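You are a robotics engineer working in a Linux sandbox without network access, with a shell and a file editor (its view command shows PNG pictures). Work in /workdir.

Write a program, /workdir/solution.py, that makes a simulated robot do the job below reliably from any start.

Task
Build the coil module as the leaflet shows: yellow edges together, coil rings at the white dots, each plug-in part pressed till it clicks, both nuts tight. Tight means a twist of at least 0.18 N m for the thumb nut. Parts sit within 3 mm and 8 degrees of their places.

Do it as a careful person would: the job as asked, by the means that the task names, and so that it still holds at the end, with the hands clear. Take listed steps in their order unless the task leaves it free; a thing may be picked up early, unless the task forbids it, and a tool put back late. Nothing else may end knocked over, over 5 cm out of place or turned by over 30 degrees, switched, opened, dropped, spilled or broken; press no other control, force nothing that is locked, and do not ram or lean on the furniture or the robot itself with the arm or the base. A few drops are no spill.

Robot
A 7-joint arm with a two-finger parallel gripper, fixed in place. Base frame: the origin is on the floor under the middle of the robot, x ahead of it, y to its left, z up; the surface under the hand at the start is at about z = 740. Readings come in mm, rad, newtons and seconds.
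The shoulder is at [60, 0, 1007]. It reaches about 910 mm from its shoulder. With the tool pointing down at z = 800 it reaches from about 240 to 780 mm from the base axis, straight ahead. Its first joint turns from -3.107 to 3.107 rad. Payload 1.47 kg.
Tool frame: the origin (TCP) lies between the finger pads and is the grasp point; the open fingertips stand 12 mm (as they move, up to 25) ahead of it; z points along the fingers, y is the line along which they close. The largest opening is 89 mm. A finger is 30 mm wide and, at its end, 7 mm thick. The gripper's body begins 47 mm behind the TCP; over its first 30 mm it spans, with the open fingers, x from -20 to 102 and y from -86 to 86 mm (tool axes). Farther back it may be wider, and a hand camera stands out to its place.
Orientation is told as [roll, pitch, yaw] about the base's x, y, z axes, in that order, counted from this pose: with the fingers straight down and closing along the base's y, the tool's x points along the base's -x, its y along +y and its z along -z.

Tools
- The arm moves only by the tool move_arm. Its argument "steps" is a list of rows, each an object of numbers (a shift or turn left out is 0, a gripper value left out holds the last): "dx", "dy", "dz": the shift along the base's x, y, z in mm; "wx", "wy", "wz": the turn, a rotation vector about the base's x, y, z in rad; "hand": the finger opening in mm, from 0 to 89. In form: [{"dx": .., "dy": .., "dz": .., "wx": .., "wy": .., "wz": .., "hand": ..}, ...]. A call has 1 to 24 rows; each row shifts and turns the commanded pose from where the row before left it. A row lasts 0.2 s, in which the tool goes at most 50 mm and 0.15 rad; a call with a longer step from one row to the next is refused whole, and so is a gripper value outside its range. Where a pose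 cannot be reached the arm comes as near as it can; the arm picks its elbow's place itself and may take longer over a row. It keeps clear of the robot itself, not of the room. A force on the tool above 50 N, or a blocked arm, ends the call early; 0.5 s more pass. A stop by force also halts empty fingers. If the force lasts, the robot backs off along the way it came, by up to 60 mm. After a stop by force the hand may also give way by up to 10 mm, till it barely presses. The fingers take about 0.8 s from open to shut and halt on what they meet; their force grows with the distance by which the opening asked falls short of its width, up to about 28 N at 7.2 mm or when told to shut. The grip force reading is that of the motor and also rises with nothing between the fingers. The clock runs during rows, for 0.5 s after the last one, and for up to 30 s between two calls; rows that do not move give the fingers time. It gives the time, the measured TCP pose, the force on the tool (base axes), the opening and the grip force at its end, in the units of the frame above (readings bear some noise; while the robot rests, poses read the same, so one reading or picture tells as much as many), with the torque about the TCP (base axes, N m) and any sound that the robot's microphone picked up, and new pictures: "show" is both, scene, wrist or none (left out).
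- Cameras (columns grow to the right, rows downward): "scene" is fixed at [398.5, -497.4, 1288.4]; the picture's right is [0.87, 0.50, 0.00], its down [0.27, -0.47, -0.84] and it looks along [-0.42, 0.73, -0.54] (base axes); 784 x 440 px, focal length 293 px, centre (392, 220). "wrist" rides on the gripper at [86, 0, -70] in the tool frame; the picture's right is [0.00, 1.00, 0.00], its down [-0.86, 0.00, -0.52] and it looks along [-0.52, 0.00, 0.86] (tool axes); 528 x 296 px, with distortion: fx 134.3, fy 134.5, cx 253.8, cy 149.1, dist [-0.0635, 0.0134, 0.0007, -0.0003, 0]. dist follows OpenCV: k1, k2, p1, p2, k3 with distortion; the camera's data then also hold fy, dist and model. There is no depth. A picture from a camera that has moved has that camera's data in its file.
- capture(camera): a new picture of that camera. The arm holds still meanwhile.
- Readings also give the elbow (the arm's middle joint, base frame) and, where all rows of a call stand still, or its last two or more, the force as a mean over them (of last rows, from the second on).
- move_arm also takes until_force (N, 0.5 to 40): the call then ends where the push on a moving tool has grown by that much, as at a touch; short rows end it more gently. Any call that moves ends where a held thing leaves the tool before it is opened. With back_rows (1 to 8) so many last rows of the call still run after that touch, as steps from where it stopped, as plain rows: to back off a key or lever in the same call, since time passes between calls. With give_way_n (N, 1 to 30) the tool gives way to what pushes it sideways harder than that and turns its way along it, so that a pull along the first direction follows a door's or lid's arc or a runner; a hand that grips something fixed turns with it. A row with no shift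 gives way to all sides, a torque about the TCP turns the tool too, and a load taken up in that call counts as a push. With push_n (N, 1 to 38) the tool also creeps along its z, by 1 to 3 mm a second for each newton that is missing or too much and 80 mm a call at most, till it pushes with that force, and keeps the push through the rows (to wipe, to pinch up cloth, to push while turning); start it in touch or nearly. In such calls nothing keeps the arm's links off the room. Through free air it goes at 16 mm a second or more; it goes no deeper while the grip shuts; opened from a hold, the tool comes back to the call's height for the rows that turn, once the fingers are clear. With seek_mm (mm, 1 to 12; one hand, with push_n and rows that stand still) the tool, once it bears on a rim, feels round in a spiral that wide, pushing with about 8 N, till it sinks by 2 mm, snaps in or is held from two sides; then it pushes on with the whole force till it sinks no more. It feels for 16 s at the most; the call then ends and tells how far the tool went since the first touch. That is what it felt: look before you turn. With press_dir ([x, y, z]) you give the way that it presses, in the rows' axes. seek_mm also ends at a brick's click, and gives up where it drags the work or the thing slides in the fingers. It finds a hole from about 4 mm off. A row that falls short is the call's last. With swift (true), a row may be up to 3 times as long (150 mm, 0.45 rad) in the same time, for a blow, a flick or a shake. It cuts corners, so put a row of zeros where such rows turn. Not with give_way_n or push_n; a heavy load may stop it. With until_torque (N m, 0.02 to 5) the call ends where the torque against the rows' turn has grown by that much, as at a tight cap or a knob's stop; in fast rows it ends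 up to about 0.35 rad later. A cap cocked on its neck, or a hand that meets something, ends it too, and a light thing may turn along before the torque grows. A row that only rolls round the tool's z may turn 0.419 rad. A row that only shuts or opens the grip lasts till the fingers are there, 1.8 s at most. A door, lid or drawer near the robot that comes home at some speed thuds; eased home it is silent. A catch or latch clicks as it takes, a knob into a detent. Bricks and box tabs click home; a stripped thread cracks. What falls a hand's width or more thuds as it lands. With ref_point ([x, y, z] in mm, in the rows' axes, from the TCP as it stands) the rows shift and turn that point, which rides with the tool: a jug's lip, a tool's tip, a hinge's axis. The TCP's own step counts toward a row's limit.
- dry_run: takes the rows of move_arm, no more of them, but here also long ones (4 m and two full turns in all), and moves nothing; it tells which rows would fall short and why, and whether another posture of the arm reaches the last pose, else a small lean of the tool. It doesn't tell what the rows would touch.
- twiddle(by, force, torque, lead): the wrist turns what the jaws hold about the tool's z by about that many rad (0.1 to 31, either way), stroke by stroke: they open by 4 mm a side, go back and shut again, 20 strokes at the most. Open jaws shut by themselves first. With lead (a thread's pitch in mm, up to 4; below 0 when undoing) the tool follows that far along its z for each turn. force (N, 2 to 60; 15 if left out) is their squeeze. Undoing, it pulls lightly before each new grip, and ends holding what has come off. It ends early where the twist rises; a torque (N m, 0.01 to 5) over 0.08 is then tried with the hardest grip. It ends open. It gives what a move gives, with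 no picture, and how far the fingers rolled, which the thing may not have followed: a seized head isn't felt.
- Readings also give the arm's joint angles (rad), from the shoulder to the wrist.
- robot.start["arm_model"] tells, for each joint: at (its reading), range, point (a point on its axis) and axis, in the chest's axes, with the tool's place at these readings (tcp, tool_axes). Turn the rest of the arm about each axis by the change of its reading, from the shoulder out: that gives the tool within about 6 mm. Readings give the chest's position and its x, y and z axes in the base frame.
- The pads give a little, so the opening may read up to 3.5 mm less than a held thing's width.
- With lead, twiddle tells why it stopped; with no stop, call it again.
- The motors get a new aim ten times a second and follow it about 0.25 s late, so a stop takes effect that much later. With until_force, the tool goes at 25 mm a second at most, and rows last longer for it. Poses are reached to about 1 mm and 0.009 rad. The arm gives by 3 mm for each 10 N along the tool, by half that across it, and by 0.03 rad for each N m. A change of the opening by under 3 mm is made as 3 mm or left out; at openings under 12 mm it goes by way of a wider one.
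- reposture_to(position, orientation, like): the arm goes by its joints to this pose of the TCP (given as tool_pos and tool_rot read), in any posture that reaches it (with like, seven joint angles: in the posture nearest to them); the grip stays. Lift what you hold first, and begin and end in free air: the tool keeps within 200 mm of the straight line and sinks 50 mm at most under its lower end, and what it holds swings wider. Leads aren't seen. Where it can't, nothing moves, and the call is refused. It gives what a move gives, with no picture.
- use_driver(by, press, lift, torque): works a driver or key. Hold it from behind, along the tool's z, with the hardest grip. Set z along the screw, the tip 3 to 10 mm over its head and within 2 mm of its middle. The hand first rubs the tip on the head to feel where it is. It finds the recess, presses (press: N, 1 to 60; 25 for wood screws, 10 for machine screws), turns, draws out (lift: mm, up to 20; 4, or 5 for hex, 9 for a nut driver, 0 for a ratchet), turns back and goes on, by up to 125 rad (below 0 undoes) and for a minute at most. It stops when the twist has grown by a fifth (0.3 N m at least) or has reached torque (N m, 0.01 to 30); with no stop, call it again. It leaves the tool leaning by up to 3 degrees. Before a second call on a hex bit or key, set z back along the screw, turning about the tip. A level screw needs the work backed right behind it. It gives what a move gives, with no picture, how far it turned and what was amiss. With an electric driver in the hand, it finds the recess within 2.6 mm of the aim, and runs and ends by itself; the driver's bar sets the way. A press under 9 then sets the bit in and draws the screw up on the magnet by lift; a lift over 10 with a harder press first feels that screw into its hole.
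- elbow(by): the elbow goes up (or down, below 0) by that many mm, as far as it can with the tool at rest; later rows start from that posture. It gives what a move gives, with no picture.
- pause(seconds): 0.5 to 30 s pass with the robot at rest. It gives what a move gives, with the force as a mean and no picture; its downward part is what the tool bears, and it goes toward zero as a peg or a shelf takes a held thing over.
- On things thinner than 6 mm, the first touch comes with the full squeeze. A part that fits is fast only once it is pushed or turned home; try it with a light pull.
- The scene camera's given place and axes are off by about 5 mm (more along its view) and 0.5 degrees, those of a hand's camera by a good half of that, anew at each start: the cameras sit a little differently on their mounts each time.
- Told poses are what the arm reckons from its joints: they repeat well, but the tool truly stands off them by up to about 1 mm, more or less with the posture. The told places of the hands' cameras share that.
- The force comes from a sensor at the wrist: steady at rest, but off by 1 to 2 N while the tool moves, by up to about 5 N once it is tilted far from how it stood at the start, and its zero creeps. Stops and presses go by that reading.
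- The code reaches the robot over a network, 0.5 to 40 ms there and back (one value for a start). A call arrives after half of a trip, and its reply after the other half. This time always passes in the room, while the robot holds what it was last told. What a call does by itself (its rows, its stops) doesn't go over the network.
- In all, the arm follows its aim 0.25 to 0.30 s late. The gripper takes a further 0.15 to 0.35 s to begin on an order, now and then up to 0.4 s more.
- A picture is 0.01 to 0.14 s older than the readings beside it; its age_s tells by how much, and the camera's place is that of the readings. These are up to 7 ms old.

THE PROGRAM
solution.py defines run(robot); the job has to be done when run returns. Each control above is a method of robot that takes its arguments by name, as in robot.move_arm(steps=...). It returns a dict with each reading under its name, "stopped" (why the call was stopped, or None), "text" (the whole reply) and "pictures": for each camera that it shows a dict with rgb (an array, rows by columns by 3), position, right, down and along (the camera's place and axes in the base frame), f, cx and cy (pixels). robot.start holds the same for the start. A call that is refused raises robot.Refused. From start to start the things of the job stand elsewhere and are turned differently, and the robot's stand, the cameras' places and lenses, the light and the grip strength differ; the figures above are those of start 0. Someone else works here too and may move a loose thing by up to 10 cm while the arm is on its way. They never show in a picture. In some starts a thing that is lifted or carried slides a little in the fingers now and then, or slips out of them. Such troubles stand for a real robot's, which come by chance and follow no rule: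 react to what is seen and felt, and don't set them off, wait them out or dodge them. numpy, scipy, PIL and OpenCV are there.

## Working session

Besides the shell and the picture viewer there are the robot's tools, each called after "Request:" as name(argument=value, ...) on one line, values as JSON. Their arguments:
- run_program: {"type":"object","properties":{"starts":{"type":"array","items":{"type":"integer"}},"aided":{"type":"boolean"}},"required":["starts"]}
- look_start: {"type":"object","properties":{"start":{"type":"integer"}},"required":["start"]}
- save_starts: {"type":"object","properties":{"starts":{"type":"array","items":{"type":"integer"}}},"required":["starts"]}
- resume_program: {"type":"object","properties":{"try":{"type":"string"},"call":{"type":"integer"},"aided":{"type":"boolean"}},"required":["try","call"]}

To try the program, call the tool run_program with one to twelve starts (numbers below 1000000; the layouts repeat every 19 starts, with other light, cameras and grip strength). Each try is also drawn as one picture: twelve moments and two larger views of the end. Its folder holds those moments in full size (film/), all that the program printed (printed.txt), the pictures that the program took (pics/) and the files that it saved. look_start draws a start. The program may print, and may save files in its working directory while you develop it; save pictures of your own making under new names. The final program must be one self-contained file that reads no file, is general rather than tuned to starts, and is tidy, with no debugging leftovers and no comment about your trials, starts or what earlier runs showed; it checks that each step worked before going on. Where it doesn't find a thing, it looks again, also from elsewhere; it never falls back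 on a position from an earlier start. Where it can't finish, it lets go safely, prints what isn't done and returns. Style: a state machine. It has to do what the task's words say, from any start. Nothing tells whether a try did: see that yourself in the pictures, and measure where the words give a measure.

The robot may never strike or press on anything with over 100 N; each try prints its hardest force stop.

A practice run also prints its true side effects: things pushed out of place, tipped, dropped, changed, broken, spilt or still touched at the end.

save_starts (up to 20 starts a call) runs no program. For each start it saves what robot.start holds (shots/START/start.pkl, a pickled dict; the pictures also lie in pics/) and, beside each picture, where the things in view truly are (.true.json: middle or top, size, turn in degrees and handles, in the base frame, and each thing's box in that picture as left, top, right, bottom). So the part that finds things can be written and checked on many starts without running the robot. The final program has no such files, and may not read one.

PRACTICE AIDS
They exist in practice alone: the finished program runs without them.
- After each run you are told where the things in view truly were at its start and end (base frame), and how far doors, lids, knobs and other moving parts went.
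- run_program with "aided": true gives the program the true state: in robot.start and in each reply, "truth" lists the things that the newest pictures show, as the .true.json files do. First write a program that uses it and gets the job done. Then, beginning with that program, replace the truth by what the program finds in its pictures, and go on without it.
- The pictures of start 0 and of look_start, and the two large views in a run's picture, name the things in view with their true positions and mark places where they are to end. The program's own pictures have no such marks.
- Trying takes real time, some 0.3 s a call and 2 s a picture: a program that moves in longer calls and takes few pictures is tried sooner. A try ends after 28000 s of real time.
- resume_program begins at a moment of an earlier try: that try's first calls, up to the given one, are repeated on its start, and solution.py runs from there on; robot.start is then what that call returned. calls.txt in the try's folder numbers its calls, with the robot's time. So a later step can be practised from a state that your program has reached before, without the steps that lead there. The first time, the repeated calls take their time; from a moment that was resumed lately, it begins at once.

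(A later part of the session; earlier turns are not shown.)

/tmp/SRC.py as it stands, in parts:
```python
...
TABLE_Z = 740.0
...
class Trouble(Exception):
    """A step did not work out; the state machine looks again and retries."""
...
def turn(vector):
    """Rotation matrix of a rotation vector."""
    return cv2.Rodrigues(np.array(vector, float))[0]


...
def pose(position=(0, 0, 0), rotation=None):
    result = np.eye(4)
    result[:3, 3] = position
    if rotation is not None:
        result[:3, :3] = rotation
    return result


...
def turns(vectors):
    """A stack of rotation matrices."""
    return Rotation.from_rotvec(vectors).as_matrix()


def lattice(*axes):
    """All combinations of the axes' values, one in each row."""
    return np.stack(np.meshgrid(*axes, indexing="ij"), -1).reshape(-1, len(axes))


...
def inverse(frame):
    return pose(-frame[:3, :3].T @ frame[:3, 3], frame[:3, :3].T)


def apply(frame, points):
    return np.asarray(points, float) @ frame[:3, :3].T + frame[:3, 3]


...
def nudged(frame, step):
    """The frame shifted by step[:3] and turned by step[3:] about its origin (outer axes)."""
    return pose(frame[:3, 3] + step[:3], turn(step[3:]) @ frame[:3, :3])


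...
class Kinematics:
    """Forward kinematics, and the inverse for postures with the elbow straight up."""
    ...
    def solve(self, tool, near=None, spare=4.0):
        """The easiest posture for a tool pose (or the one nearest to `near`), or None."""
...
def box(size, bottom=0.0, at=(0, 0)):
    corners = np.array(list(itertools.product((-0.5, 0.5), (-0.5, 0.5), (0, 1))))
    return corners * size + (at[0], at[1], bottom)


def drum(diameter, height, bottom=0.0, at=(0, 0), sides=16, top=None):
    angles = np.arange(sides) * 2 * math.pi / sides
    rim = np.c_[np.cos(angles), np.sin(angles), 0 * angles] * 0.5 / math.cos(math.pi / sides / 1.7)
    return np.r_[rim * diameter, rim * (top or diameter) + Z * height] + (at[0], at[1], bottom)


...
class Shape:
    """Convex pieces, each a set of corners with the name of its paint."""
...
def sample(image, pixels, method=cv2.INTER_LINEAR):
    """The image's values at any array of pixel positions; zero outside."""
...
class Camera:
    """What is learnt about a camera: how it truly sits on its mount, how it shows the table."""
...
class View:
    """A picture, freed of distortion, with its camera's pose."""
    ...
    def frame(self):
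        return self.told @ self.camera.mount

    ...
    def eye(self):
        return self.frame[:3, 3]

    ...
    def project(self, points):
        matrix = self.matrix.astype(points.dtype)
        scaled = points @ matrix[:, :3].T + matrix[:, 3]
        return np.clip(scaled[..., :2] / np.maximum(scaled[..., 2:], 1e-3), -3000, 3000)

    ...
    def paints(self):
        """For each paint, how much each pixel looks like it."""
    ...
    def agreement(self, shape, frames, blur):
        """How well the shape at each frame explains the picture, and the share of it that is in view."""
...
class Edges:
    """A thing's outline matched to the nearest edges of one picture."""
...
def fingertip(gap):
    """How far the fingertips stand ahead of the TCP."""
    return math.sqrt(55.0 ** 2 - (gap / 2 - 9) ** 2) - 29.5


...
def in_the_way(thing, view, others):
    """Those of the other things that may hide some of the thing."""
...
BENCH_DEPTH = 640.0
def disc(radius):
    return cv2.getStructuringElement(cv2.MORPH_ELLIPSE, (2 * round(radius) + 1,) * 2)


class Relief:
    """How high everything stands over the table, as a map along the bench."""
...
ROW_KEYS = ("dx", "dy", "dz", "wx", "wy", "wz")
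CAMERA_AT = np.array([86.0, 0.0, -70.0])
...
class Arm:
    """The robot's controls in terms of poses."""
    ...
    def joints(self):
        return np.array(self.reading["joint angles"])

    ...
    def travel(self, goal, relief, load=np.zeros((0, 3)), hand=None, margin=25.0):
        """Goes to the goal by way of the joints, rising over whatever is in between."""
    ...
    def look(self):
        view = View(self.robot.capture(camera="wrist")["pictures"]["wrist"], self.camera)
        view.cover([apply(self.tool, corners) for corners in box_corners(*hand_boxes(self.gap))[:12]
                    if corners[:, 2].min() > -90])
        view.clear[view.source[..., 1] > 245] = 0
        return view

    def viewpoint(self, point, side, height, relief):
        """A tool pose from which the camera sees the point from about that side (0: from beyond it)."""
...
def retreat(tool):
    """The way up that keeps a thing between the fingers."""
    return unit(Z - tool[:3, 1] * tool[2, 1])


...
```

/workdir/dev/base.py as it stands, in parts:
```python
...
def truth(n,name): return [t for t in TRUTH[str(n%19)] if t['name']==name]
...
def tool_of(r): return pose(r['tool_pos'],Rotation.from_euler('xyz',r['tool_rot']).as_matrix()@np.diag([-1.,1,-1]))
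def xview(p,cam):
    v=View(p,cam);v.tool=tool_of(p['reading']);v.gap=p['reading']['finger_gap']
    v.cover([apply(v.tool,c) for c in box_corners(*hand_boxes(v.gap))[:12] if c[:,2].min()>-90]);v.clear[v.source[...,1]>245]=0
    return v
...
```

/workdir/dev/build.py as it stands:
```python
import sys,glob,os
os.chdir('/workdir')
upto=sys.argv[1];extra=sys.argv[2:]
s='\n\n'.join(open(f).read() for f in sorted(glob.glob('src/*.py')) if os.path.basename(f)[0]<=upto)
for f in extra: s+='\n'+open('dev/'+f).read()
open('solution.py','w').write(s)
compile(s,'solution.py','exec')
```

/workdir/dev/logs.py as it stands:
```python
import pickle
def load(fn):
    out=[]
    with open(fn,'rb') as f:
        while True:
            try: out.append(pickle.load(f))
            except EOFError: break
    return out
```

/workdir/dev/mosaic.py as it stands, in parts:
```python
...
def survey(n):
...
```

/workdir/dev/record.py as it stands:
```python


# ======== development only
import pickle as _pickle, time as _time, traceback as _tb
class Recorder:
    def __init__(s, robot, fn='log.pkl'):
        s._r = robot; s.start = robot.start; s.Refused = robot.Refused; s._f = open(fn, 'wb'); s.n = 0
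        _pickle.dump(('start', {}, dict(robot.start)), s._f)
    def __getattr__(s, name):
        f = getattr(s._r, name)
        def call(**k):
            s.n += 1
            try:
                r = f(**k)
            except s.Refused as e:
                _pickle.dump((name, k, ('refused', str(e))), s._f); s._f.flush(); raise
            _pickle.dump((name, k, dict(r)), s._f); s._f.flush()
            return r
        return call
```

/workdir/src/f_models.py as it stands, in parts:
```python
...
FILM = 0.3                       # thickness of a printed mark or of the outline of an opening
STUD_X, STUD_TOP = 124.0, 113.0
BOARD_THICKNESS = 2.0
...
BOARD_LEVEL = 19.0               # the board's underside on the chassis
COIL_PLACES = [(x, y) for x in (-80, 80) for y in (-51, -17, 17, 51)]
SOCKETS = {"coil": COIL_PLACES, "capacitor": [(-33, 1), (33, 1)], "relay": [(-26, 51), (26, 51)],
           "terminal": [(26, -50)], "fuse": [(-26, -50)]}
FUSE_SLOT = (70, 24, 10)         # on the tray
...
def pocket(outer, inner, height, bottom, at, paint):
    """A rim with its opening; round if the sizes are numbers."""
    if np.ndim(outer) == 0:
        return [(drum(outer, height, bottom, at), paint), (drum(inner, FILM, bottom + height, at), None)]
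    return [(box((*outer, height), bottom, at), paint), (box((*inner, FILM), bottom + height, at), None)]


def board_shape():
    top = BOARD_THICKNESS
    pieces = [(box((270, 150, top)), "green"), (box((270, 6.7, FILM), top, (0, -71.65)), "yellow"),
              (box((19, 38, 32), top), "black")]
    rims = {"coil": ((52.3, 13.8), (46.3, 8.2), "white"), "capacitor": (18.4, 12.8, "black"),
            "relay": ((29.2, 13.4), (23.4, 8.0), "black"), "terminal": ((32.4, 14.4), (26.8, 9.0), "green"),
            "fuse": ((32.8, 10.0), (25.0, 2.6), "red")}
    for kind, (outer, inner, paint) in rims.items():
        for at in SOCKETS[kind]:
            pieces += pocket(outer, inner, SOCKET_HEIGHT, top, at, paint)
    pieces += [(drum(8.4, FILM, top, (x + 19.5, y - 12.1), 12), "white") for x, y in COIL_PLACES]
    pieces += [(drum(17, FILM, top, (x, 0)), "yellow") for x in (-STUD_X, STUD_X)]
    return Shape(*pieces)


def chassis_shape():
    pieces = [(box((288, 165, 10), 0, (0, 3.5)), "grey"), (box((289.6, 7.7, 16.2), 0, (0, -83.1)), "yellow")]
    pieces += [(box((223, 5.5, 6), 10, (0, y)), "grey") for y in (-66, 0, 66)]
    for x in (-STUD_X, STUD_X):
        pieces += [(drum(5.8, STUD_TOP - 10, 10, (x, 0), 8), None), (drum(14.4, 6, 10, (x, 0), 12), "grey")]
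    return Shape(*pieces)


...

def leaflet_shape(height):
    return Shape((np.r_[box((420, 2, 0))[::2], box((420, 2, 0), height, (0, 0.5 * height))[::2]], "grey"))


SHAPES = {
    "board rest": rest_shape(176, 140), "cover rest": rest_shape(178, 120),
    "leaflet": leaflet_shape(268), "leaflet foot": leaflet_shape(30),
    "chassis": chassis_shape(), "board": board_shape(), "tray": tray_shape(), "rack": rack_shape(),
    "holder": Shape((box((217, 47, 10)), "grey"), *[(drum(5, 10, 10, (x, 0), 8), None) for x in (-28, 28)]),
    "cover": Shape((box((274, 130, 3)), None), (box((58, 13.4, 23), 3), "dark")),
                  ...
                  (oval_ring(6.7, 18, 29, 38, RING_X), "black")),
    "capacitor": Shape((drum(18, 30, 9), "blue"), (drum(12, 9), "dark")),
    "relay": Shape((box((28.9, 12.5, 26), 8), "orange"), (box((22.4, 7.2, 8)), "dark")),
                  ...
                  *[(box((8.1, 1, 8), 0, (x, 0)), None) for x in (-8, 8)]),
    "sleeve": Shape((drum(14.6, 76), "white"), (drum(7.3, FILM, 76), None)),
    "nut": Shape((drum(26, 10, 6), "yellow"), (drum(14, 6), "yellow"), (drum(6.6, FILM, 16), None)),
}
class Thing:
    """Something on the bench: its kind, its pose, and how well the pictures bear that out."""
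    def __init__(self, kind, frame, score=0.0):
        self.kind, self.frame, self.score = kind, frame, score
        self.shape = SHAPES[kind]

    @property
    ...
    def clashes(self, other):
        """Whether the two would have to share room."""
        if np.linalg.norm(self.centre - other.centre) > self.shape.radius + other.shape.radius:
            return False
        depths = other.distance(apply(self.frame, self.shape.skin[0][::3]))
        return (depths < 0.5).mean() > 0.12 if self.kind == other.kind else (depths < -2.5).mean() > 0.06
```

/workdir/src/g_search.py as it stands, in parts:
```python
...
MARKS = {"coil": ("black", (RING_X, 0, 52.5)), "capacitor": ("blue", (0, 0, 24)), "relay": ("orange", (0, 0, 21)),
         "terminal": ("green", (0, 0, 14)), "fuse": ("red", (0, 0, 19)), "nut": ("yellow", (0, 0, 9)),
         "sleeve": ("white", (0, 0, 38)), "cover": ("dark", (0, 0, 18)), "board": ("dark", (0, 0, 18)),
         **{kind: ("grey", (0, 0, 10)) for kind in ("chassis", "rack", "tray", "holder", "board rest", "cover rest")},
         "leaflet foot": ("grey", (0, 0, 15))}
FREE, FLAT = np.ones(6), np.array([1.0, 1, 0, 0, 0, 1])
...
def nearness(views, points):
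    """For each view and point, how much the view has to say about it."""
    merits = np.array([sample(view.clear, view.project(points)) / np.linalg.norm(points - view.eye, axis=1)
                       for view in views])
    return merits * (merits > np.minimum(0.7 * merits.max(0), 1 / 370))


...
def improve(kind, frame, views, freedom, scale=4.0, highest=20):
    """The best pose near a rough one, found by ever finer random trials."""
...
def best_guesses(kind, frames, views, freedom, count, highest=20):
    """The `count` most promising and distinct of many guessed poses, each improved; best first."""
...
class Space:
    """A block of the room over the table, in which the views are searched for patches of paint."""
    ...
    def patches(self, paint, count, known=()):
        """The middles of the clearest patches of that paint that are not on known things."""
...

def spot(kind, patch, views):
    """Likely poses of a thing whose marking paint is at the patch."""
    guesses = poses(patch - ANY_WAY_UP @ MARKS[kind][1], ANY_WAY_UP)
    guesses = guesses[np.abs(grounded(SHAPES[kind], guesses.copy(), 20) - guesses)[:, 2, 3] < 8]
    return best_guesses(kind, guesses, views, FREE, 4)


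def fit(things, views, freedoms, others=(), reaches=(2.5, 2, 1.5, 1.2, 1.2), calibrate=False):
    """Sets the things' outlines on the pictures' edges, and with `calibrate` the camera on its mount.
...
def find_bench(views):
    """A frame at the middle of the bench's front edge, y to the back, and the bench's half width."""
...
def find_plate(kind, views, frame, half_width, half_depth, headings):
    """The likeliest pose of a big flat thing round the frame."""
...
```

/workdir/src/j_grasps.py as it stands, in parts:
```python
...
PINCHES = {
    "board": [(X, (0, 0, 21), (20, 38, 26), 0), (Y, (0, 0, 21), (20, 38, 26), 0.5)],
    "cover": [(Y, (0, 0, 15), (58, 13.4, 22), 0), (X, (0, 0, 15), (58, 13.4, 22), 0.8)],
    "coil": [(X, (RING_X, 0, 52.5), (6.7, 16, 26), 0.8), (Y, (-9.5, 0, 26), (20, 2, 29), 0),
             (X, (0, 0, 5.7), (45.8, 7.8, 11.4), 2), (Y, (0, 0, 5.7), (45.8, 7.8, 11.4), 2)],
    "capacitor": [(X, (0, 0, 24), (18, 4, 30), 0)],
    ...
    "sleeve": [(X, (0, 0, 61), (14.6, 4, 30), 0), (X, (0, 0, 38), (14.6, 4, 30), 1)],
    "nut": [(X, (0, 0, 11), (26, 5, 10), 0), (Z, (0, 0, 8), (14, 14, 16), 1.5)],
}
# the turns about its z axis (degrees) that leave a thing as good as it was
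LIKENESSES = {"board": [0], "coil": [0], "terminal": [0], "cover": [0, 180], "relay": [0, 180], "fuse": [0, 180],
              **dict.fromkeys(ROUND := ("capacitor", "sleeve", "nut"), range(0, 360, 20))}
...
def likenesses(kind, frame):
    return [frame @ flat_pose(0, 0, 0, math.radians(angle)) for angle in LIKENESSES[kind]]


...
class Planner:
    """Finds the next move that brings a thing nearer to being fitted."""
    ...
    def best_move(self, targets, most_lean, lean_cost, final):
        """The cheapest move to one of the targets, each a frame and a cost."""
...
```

View /workdir/v/b.png

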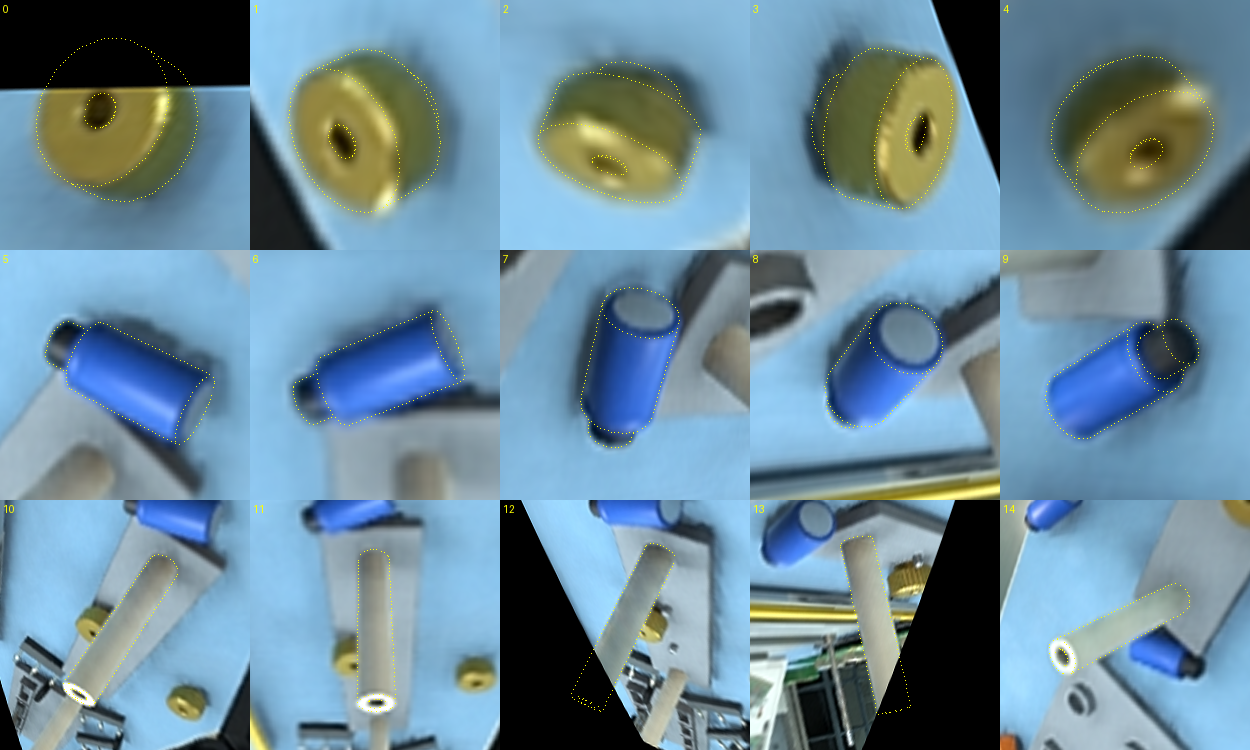

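```bash
cd /workdir && python - <<'E'
s=open('src/f_models.py').read()
s=s.replace('''box((223, 5.5, 6), 10, (0, y))''','''box((225, 4.8, 8), 10, (0, y))''').replace("drum(14.4, 6, 10, (x, 0), 12)","drum(15.6, 9, 10, (x, 0), 12)")
s=s.replace("box((289.6, 7.7, 16.2), 0, (0, -83.1))","box((289.6, 7.4, 16.2), 0, (0, -83.3))")
s=s.replace('''Shape((drum(18, 30, 9), "blue"), (drum(12, 9), "dark"))''','''Shape((drum(17.8, 30, 9), "blue"), (drum(11.6, 9), "dark"), (drum(14.5, FILM, 39), "grey"))''')
s=s.replace('''Shape((drum(14.6, 76), "white"), (drum(7.3, FILM, 76), None))''','''Shape((drum(14.7, 76), "white"), (drum(7.3, FILM, 76), "dark"))''')
s=s.replace('''Shape((drum(26, 10, 6), "yellow"), (drum(14, 6), "yellow"), (drum(6.6, FILM, 16), None))''','''Shape((drum(26, 10, 5), "yellow"), (drum(14.6, 5), "yellow"), (drum(6.1, FILM, 15), None))''')
s=s.replace("box((19, 38, 32), top)","box((19.5, 38, 32), top)")
s=s.replace('''return [(drum(outer, height, bottom, at), paint), (drum(inner, FILM, bottom + height, at), None)]''','''return [(drum(outer, height, bottom, at), paint), (drum(inner, FILM, bottom + height, at), None)]''')
s=s.replace('''        self.kind, self.frame, self.score = kind, frame, score
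        self.shape = SHAPES[kind]
''','''        self.kind, self.frame, self.score = kind, frame, score
        self.shape = SHAPES[kind]
''')
open('src/f_models.py','w').write(s)
s=open('src/j_grasps.py').read()
s=s.replace('''"nut": [(X, (0, 0, 11), (26, 5, 10), 0), (Z, (0, 0, 8), (14, 14, 16), 1.5)],''','''"nut": [(X, (0, 0, 10), (26, 5, 10), 0), (Z, (0, 0, 7.5), (14, 14, 15), 1.5)],
    "chassis": [(Y, (0, -75.3, 14), (30, 23.4, 6), 0), (Y, (0, 0, 14), (30, 4.8, 8), 0.5)],''')
s=s.replace('LIKENESSES = {"board": [0],','LIKENESSES = {"chassis": [0], "board": [0],')
open('src/j_grasps.py','w').write(s)
s=open('src/g_search.py').read()
s=s.replace("def spot(kind, patch, views):","def spot(kind, patch, views, highest=20):")
s=s.replace("guesses.copy(), 20)","guesses.copy(), highest)").replace("best_guesses(kind, guesses, views, FREE, 4)","best_guesses(kind, guesses, views, FREE, 4, highest)")
open('src/g_search.py','w').write(s)
E
cat > src/k_world.py <<'E'
# ---------------------------------------------------------------- what is where

COUNTS = {"sleeve": 2, "capacitor": 2, "relay": 2, "terminal": 1, "fuse": 1, "nut": 2, "coil": 8}
# scores from which a find is believed
LEAST_SCORE = {"coil": 0.3, "sleeve": 0.4, "capacitor": 0.4, "relay": 0.42, "terminal": 0.42, "fuse": 0.42, "nut": 0.42,
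               "chassis": 0.4, "board": 0.42, "cover": 0.3, "rack": 0.33, "tray": 0.38, "holder": 0.38,
               "board rest": 0.4, "cover rest": 0.3, "leaflet foot": 0.2}
HEADINGS = {"board": np.arange(0, 360, 6), "cover": np.arange(0, 180, 5), "leaflet foot": np.arange(-30, 31, 3)}
CLUTTER_HEIGHT = 28.0


def mark_of(thing):
    return apply(thing.frame, MARKS[thing.kind][1])


def freedom_of(kind):
    return FREE if kind in PINCHES and kind != "chassis" else FLAT


class World:
    """All that is known about the bench."""

    def __init__(self, shoulder, views):
        self.shoulder = shoulder
        self.bench, self.half_width = find_bench(views)
        self.big, self.loose = {}, []
        self.fitted = []                # kinds with their frames on the chassis
        size = np.array(Relief.SIZE) // 4
        self.cells = (lattice(*map(np.arange, size), [0]) * 4 * Relief.CELL + Relief.CORNER).reshape(*size, 3)
        self.bare = np.zeros(size, bool)
        self.explained = np.zeros(size, bool)

    @property
    def chassis(self):
        return self.big["chassis"]

    def module(self):
        return [Thing(kind, self.chassis.frame @ frame) for kind, frame in self.fitted]

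    def things(self, without=None):
        return [thing for thing in [*self.big.values(), *self.loose] if thing is not without] + self.module()

    def missing(self, kind):
        return COUNTS[kind] - sum(thing.kind == kind for thing in self.things())

    def forget(self, thing):
        self.loose = [other for other in self.loose if other is not thing]
        self.big = {kind: other for kind, other in self.big.items() if other is not thing}

    def remember(self, thing):
        if thing.kind in COUNTS:
            self.loose.append(thing)
        else:
            self.big[thing.kind] = thing

    def on_bench(self, local, inset):
        return (np.abs(local[..., 0]) < self.half_width - inset) & (local[..., 1] > inset)

    def relief(self, without=None):
        """The heights of the known things, of what else covers the table, of the back wall and the robot."""
        unknown = ndimage.binary_opening(self.on_bench(self.cells, 15) & ~self.bare & ~self.explained, np.ones((2, 2)))
        column = np.linalg.norm((apply(self.bench, self.cells) - self.shoulder)[..., :2], axis=2) < 90
        heights = np.max([unknown * CLUTTER_HEIGHT, column * 330, (self.cells[..., 1] > BENCH_DEPTH) * 900], 0)
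        return Relief(self.bench, self.things(without), np.kron(heights, np.ones((4, 4))).astype(np.float32))

    def note_bare_table(self, views):
        points = apply(self.bench, self.cells)
        for view in views:
            near = np.linalg.norm(points - view.eye, axis=2) < 480
            self.bare |= near & (sample(view.paints[0] * view.clear, view.project(points)) > 0.6)
        self.explained |= Relief(self.bench, self.things()).heights(points, 14) > 0

    def find_big(self, kind, views, around=None, reach=130):
        """Looks for a big thing, all over the bench or round a place; returns whether it was found."""
        if around is None:
            region = self.bench @ pose((0, 300, 0)), self.half_width, 300
        else:
            region = pose((*around[:2], TABLE_Z), self.bench[:3, :3]), reach, reach
        thing = find_plate(kind, views, *region, HEADINGS.get(kind, np.arange(-54, 55, 6)))
        if thing is None or thing.score < LEAST_SCORE[kind]:
            return False
        self.remember(Thing("leaflet", thing.frame) if kind == "leaflet foot" else thing)
        return True

    def take_stock(self, views):
        """Finds everything anew in views of the whole bench."""
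        placed = [kind for kind, _ in self.fitted]
        for kind in ("chassis", "rack", "tray", "holder", "board", "cover", "leaflet foot"):
            if kind not in placed and not self.confirm(self.big.get(kind), views):
                self.find_big(kind, views)
        if "chassis" not in self.big:
            raise Trouble("the chassis is not to be seen")
        plates = [self.big[kind] for kind in ("chassis", "rack", "tray", "holder", "board") if kind in self.big]
        if not placed:
            fit(plates, views, [freedom_of(plate.kind) for plate in plates], plates,
                (3, 3, 2.5, 2, 1.5, 1.2, 1.2, 1.2), calibrate=True)
        for kind in ("board", "cover"):
            if kind in self.big and kind + " rest" not in self.big:
                self.find_big(kind + " rest", views, self.big[kind].centre)
        self.find_loose(views, self.bench @ pose((0, 290, 0)), self.half_width, 330)

    def confirm(self, thing, views):
        """Refits a known big thing; returns whether it is still there."""
        if thing is None:
            return False
        found = improve(thing.kind, thing.frame, views, freedom_of(thing.kind), 3.0)
        if found.score < 0.8 * LEAST_SCORE[thing.kind]:
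            return False
        fit([found], views, [freedom_of(thing.kind)], self.things(thing))
        thing.frame, thing.score = found.frame, found.score
        return True

    def find_loose(self, views, frame, half_width, half_depth, doubted=None):
        """Finds the small parts in a region anew."""
        def inside(thing):
            mark = mark_of(thing)
            return ((np.abs(apply(inverse(frame), mark)[:2]) < (half_width - 8, half_depth - 8)).all()
                    and np.count_nonzero(nearness(views, mark[None])) > 1)

        old = [thing for thing in self.loose if inside(thing)]
        self.loose = [thing for thing in self.loose if thing not in old]
        ground, known = self.relief(), self.things()
        found = [improve(thing.kind, thing.frame, views, FREE, 2.5, self.highest(ground, thing.centre)) for thing in old]
        sure = [new for new, thing in zip(found, old) if new.score > LEAST_SCORE[new.kind] + 0.12 and thing is not doubted]
        space = Space(views, frame, half_width, half_depth)
        for kind in COUNTS:
            wanted = self.missing(kind) - sum(thing.kind == kind for thing in sure)
            for patch in space.patches(MARKS[kind][0], 2 * wanted + 3, known + sure) if wanted > 0 else ():
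                found += spot(kind, patch, views, self.highest(ground, patch))
        for thing in sorted(found, key=lambda thing: -thing.score):
            if thing.kind == "sleeve" and thing.frame[2, 2] < 0:
                thing.frame = thing.frame @ pose(76 * Z, turn(math.pi * X))
            if (thing.score > LEAST_SCORE[thing.kind] and self.missing(thing.kind) > 0
                    and not any(thing.clashes(other) for other in self.things())):
                self.loose.append(thing)
        for thing in filter(found.__contains__, self.loose):
            fit([thing], views, [FREE], self.things(), (2, 1.5, 1.2, 1.2))
        self.note_bare_table(views)

    @staticmethod
    def highest(ground, point):
        """How high over the table a part's foot may be near that point."""
        return float(np.clip(ground.heights(point, 25), 12, 45)) + 2

    def free_spots(self, relief, room, near, count=14):
        """Well separated bare places within easy reach, each with a cost."""
        points = apply(self.bench, self.cells)
        bare = ndimage.binary_erosion(self.bare, disc(room / 6 - 1)) & self.on_bench(self.cells, 55)
        points = points[bare & (relief.heights(points, room) == 0)]
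        reach = np.linalg.norm((points - self.shoulder)[:, :2], axis=1)
        costs = (np.maximum(0, np.abs(reach - 510) - 90) / 80 + np.linalg.norm(points - near, axis=1) / 500
                 + 0.4 * (relief.heights(points, room + 20) > 0))
        spots = []
        while len(spots) < count and np.isfinite(costs).any():
            spots.append((points[costs.argmin()], costs.min()))
            costs[np.linalg.norm(points - spots[-1][0], axis=1) < 40] = np.inf
        return spots

    def table_places(self, thing, relief, attitude):
        """Frames, with costs, at which a small part rests on the table in that attitude."""
        low = (thing.shape.extremes @ attitude[2]).min()
        room = 14 + np.linalg.norm(((thing.shape.extremes - thing.shape.middle) @ attitude.T)[:, :2], axis=1).max()
        return [(pose(point - rotation @ thing.shape.middle * (1, 1, 0) - low * Z, rotation), cost)
                for point, cost in self.free_spots(relief, round(room), thing.centre)
                for rotation in turns(np.outer(np.radians(np.arange(0, 360, 20)), Z)) @ attitude]

    def parking_places(self, thing, relief):
        """Frames, with costs, at which a plate lies level and within easy reach on the table or on other plates."""
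        half = thing.shape.extremes.max(0)
        under = lattice(np.linspace(-half[0], half[0], 40), np.linspace(-half[1], half[1], 24), [0])
        quarters = [((under[:, :2] * signs) > 15).all(1) for signs in lattice((-1, 1), (-1, 1))]
        plates = Relief(self.bench, [other for other in self.big.values() if other.kind not in PINCHES or other is self.chassis])
        spots = apply(self.bench, lattice(np.arange(-500, 501, 20), np.arange(80, 400, 20), [0]))
        spots = spots[np.abs(np.linalg.norm((spots - self.shoulder)[:, :2], axis=1) - 520) < 150]
        places = []
        for rotation in turns(np.outer(np.radians(np.arange(0, 360, 15)), Z)):
            points = spots[:, None] + under @ rotation.T
            bearing = plates.heights(points, 3)
            level = bearing.max(1)
            steady = np.all([(bearing[:, quarter] > level[:, None] - 1.2).any(1) for quarter in quarters], 0)
            good = np.nonzero(steady & (level < 21) & (relief.heights(points, 9).max(1) < level + 1.5))[0]
            costs = np.linalg.norm(spots[good] - self.chassis.centre, axis=1) / 300
            places += [(pose(spots[good[k]] + level[good[k]] * Z, rotation), costs[k]) for k in np.argsort(costs)[:8:2]]
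        return places

    def plan(self, kinematics, thing, goals):
        """The move that fits the thing, or else one that leaves it better placed for that; or None."""
        planner = Planner(kinematics, self.relief(thing), thing)
        goals = [(frame, 0) for goal in goals for frame in likenesses(thing.kind, goal)]
        move = planner.best_move(goals, *FITTING_LEAN.get(thing.kind, (0.3, 6)), True)
        for places in self.stopovers(thing, planner.relief):
            move = move or planner.best_move(places(), 1.45, 1.0, False)
        return move

    def stopovers(self, thing, relief):
        """Ways to list the places where a thing may be put down for a new grip, the most useful first."""
        if thing.kind in ("board", "cover"):
            return [lambda: self.parking_places(thing, relief)]

        def upright():
            if thing.kind != "fuse":
                return self.table_places(thing, relief, np.eye(3))
            slots = likenesses("fuse", self.big["tray"].frame @ pose(FUSE_SLOT)) if "tray" in self.big else []
            return [(slot, 0) for slot in slots if np.linalg.norm(slot[:3, 3] - thing.frame[:3, 3]) > 8]

        def lying():
            return [place for side in (1, -1) for place in self.table_places(thing, relief, turn(side * math.pi / 2 * X))]

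        return [upright, lying]


# the most that the hand may lean while it fits a thing, and what each radian of that costs
FITTING_LEAN = {"board": (0.8, 2), "cover": (0.8, 2), "nut": (0.02, 50), "sleeve": (0.3, 8)}
E
cat > dev/t_plan.py <<'E'
exec(open('dev/base.py').read())
NAMES={'coil':'plug-in coil','sleeve':'spacer sleeve','cover':'guard cover','board':'circuit board','chassis':'module chassis','relay':'relay','capacitor':'capacitor'}
def stock_world(n):
    st,pics=survey(n);cam=Camera();V=[xview(p,cam) for p in pics];t0=time.time();kin=Kinematics(st)
    w=World(kin.shoulder,V);w.take_stock(V)
    print(n,'%.0fs'%(time.time()-t0),' '.join('%s %.0f'%(k[:7],100*t.score) for k,t in w.big.items()),'|',' '.join('%s %s'%(k[:4],','.join('%.0f'%(100*t.score) for t in w.loose if t.kind==k)) for k in COUNTS))
    msg=''
    for k,name in NAMES.items():
        mine=[x for x in w.things() if x.kind==k]
        d=[min([np.linalg.norm(x.centre-t['centre']) for x in mine]+[999]) for t in truth(n,name)]
        if d and max(d)>3.5: msg+=' %s %s'%(k[:4],' '.join('%.0f'%e for e in sorted(d) if e>3.5))
    print('   err',msg,'missing',[k for k in COUNTS if w.missing(k)],flush=True)
    pickle.dump((w.bench,w.half_width,cam.mount,[(x.kind,x.frame,x.score) for x in w.things()]),open('dev/stock%d.pkl'%n,'wb'))
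    pickle.dump((w.bare,w.explained),open('dev/bare%d.pkl'%n,'wb'))
if __name__=='__main__':
    for n in map(int,sys.argv[1:]): stock_world(n)
E
export OMP_NUM_THREADS=1; python dev/t_plan.py 12 0 2 > /tmp/a.txt & python dev/t_plan.py 16 7 11; wait; cat /tmp/a.txt
```

```text
16 91s chassis 70 rack 47 tray 61 holder 57 board 64 cover 47 leaflet 0 cover r 45 | slee 49,44 capa 54,53 rela 66,63 term 60 fuse 57 nut 59,47 coil 45,42,41,41,41,38,38,34
   err  coil 55 slee 377 534 cove 5 missing []
7 89s chassis 67 rack 52 tray 61 holder 59 board 65 cover 56 leaflet 0 cover r 46 | slee 49,44 capa 62,54 rela 67,58 term 56 fuse 62 nut 65,63 coil 50,46,45,45,44,39,35,34
   err  coil 4 24 32 38 slee 11 181 missing []
11 83s chassis 63 rack 56 tray 62 holder 60 board 66 cover 59 leaflet 0 cover r 46 | slee 57,48 capa 57,56 rela 69,64 term 65 fuse 64 nut 75,70 coil 53,51,50,49,47,46,39,34
   err  coil 5 65 slee 12 180 missing []
12 104s chassis 66 rack 53 tray 58 holder 57 board 67 cover 55 leaflet 0 cover r 44 | slee 49,48 capa 63,63 rela 67,65 term 58 fuse 58 nut 67,65 coil 54,52,50,50,47,46,44,40
   err  slee 11 13 missing []
0 94s chassis 65 rack 53 tray 62 holder 60 board 65 cover 52 leaflet 0 cover r 47 | slee 61,55 capa 57,56 rela 69,68 term 62 fuse 61 nut 74,72 coil 57,53,50,47,38,38,36,36
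   err  coil 25 37 41 65 cove 4 missing []
2 79s chassis 68 rack 55 tray 62 holder 62 board 64 cover 49 leaflet 0 cover r 49 | slee 57,50 capa 61,58 rela 67,66 term 59 fuse 61 nut 73,67 coil 51,50,48,47,43,41,37,36
   err  coil 6 61 slee 8 14 cove 4 missing []
```

```bash
cd /workdir && cat > src/l_job.py <<'E'
# ---------------------------------------------------------------- the job, as a state machine

def leaflet_steps():
    """The leaflet's steps in their order: a kind, and the frames on the chassis that its parts go to."""
    seat = BOARD_LEVEL + BOARD_THICKNESS
    steps = [("board", [pose(BOARD_LEVEL * Z)])]
    steps += [(kind, [pose((*at, seat)) for at in places]) for kind, places in SOCKETS.items()]
    steps += [("sleeve", [pose((x, 0, seat)) for x in (-STUD_X, STUD_X)]), ("cover", [pose((seat + 76) * Z)])]
    return steps + [("nut", [pose((x, 0, seat + 79)) for x in (-STUD_X, STUD_X)])]


def in_hand(move, tool, view, others):
    """How the hand truly holds the thing, from a picture: it may have slid or swung between the pads."""
    kind, shape = move.thing.kind, move.thing.shape
    pinched = tool @ pose(Z * (fingertip(move.pinch.width) - 10))
    relative = inverse(pinched) @ tool @ inverse(move.hold)
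    down = -retreat(tool) @ tool[:3, :3]
    basis = np.array([[*down, 0, 0, 0], [*np.cross(Y, down), 0, 0, 0], [0, 0, 0, *Y]])
    spread = np.array([6.0, 0.8, 0.04])

    def frame_for(slip):
        return pinched @ nudged(np.eye(4), slip @ basis) @ relative

    slips = lattice(np.arange(-2, 16.0), [0], np.arange(-0.4, 0.41, 0.04) * min(1, 60 / shape.radius))
    scores = view.agreement(shape, np.array([frame_for(slip) for slip in slips]), 0.8)[0]
    slip = slips[np.argmax(scores - np.abs(slips) @ (0.006, 0, 0.3))]
    outer = (basis.reshape(-1, 3) @ tool[:3, :3].T).reshape(-1, 6)
    for reach in (2, 1.5, 1.2, 1.2):
        thing = Thing(kind, frame_for(slip))
        edges = Edges(thing, view, reach, in_the_way(thing, view, others))
        rows, prior = edges.rows(pinched[:3, 3]) @ outer.T, np.diag(1.5 / spread ** 2)
        slip = slip + np.linalg.solve(rows.T @ (rows * edges.weights[:, None]) + prior,
                                      rows.T @ (edges.weights * edges.misses) - prior @ slip)
    return inverse(frame_for(slip)) @ tool, slip, scores.max()


class Job:
    """Each state is a method that returns the next state."""

    def __init__(self, robot):
        self.arm = Arm(robot)
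        views = [View(picture, Camera()) for picture in robot.start["pictures"].values()]
        self.world = World(self.arm.kinematics.shoulder, views)
        self.steps = leaflet_steps()
        self.views, self.part, self.move = [], None, None
        self.holding = False
        self.setbacks = 0

    def run(self):
        state = self.survey
        while state:
            try:
                state = state()
            except Trouble as trouble:
                print(f"{state.__name__}: {trouble}")
                self.setbacks += 1
                state = self.recover if self.setbacks < MOST_SETBACKS else self.give_up

    # ---- looking

    def look_at(self, point, sides, height):
        """Pictures of a point from several sides."""
        relief, views = self.world.relief(), []
        for side in sides:
            tool = self.arm.viewpoint(point, side, height, relief)
            if tool is not None:
                self.arm.travel(tool, relief)
                views.append(self.arm.look())
        return views

    def tour(self):
        bench, views = self.world.bench, []
        rounds = ((np.linspace(-480, 480, 7), 110, -1.3), (np.linspace(450, -450, 6), 330, 0.0),
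                  (np.linspace(-450, 450, 7), 70, 1.3))
        for stations, depth, side in rounds:
            for station in stations:
                views += self.look_at(apply(bench, (station, depth, 0)), [side], 215)
        return views

    def survey(self):
        self.world.take_stock(self.tour())
        return self.choose
E
python - <<'E'
s=open('/workdir/src/k_world.py').read()
s=s.replace('''        self.big, self.loose = {}, []
''','''        self.big, self.loose = {"leaflet": Thing("back row", self.bench @ pose((0, 365, 0)))}, []
''')
s=s.replace('''        self.remember(Thing("leaflet", thing.frame) if''','''        self.remember(Thing("leaflet", thing.frame, thing.score) if''')
open('/workdir/src/k_world.py','w').write(s)
s=open('/workdir/src/f_models.py').read()
s=s.replace('''def leaflet_shape(height):
    return Shape((np.r_[box((420, 2, 0))[::2], box((420, 2, 0), height, (0, 0.5 * height))[::2]], "grey"))''','''def leaflet_shape(width, height):
    return Shape((np.r_[box((width, 2, 0))[::2], box((width, 2, 0), height, (0, 0.5 * height))[::2]], "grey"))''')
s=s.replace('''"leaflet": leaflet_shape(268), "leaflet foot": leaflet_shape(30),''','''"leaflet": leaflet_shape(430, 275), "leaflet foot": leaflet_shape(420, 30), "back row": leaflet_shape(800, 275),''')
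open('/workdir/src/f_models.py','w').write(s)
E
cat > dev/survey2.py <<'E'
def run(robot):
    job=Job(Recorder(robot))
    old=job.arm.take_posture
    def tp(tool,j):
        a=job.arm.joints;t=job.arm.reading['time'];old(tool,j);print('repost',a.round(2),j.round(2),job.arm.joints.round(2),'%.1f'%(job.arm.reading['time']-t))
    job.arm.take_posture=tp
    V=job.tour();print(len(V),job.arm.reading['time'])
E
export OMP_NUM_THREADS=1; python dev/build.py l record.py survey2.py && cat > dev/fake.py <<'E'
class Fake:
    """kinematic stand-in"""
    class Refused(Exception): pass
    def __init__(s,st):
        s.start=st;s.kin=Kinematics(st);s.tool=tool_of(st);s.q=np.array(st['joint angles']);s.gap=89;s.t=0;s.path=[]
    def r(s): return dict(stopped=None,time=s.t,tool_pos=s.tool[:3,3].tolist(),tool_rot=Rotation.from_matrix(s.tool[:3,:3]*(-1,1,-1)).as_euler('xyz').tolist(),finger_gap=s.gap,**{'joint angles':s.q})
    def move_arm(s,steps,**k):
        for w in steps:
            d=np.array([w.get(k,0) for k in ROW_KEYS]);assert np.linalg.norm(d[:3])<=50 and np.linalg.norm(d[3:])<=.15
            s.tool=nudged(s.tool,d);s.gap=w.get('hand',s.gap);q=s.kin.solve(s.tool,near=s.q,spare=0);s.t+=.2;s.path.append(s.tool)
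            if q is None: print('short',s.tool[:3,3])
            else: s.q=q
        return s.r()
    def reposture_to(s,position,orientation,like): s.q=np.array(like);print('repost');return s.r()
    def capture(s,camera): return {'pictures':s.start['pictures']}
E
python - <<'E'
exec(open('dev/base.py').read());exec(open('dev/fake.py').read())
for n in (1,4,7,11,15):
    st,_=survey(n);f=Fake(st);j=Job(f);t=time.time();eyes=[]
    j.arm.look=lambda: eyes.append(np.r_[apply(inverse(j.world.bench),apply(f.tool,CAMERA_AT)),f.q[0]*100]) 
    V=j.tour();print(n,len(V),f.t,time.time()-t,min(p[2,3] for p in f.path))
    if n in(7,11): print(np.array(eyes).round().astype(int).tolist())
E
```

```text
1 20 40.400000000000034 2.0666773319244385 856.0724666604991
4 20 42.600000000000065 1.7505409717559814 868.6492625383063
7 20 39.000000000000014 1.9397952556610107 856.0724666604991
[[-457, 158, 215, 168], [-289, 154, 215, 153], [-121, 147, 215, 132], [48, 135, 215, 105], [213, 119, 215, 74], [373, 103, 215, 45], [530, 91, 215, 20], [452, 333, 215, 35], [282, 382, 215, 57], [89, 384, 215, 81], [-104, 382, 215, 105], [-272, 333, 215, 126], [-392, 253, 215, 144], [-494, 40, 215, 161], [-349, 47, 215, 145], [-202, 58, 215, 122], [-54, 73, 215, 94], [100, 89, 215, 63], [258, 103, 215, 33], [417, 112, 215, 10]]
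11 20 41.00000000000004 2.163243055343628 868.6492625383063
[[-462, 161, 215, 179], [-293, 156, 215, 162], [-120, 146, 215, 133], [51, 127, 215, 92], [213, 104, 215, 48], [369, 87, 215, 14], [523, 77, 215, -8], [482, 373, 215, 14], [292, 379, 215, 37], [97, 383, 215, 66], [-100, 383, 215, 97], [-294, 378, 215, 125], [-484, 372, 215, 147], [-491, 35, 215, 171], [-346, 43, 215, 151], [-202, 58, 215, 119], [-53, 81, 215, 74], [108, 104, 215, 29], [271, 116, 215, -3], [432, 120, 215, -22]]
15 20 40.80000000000004 2.117539882659912 856.0724666604991
```

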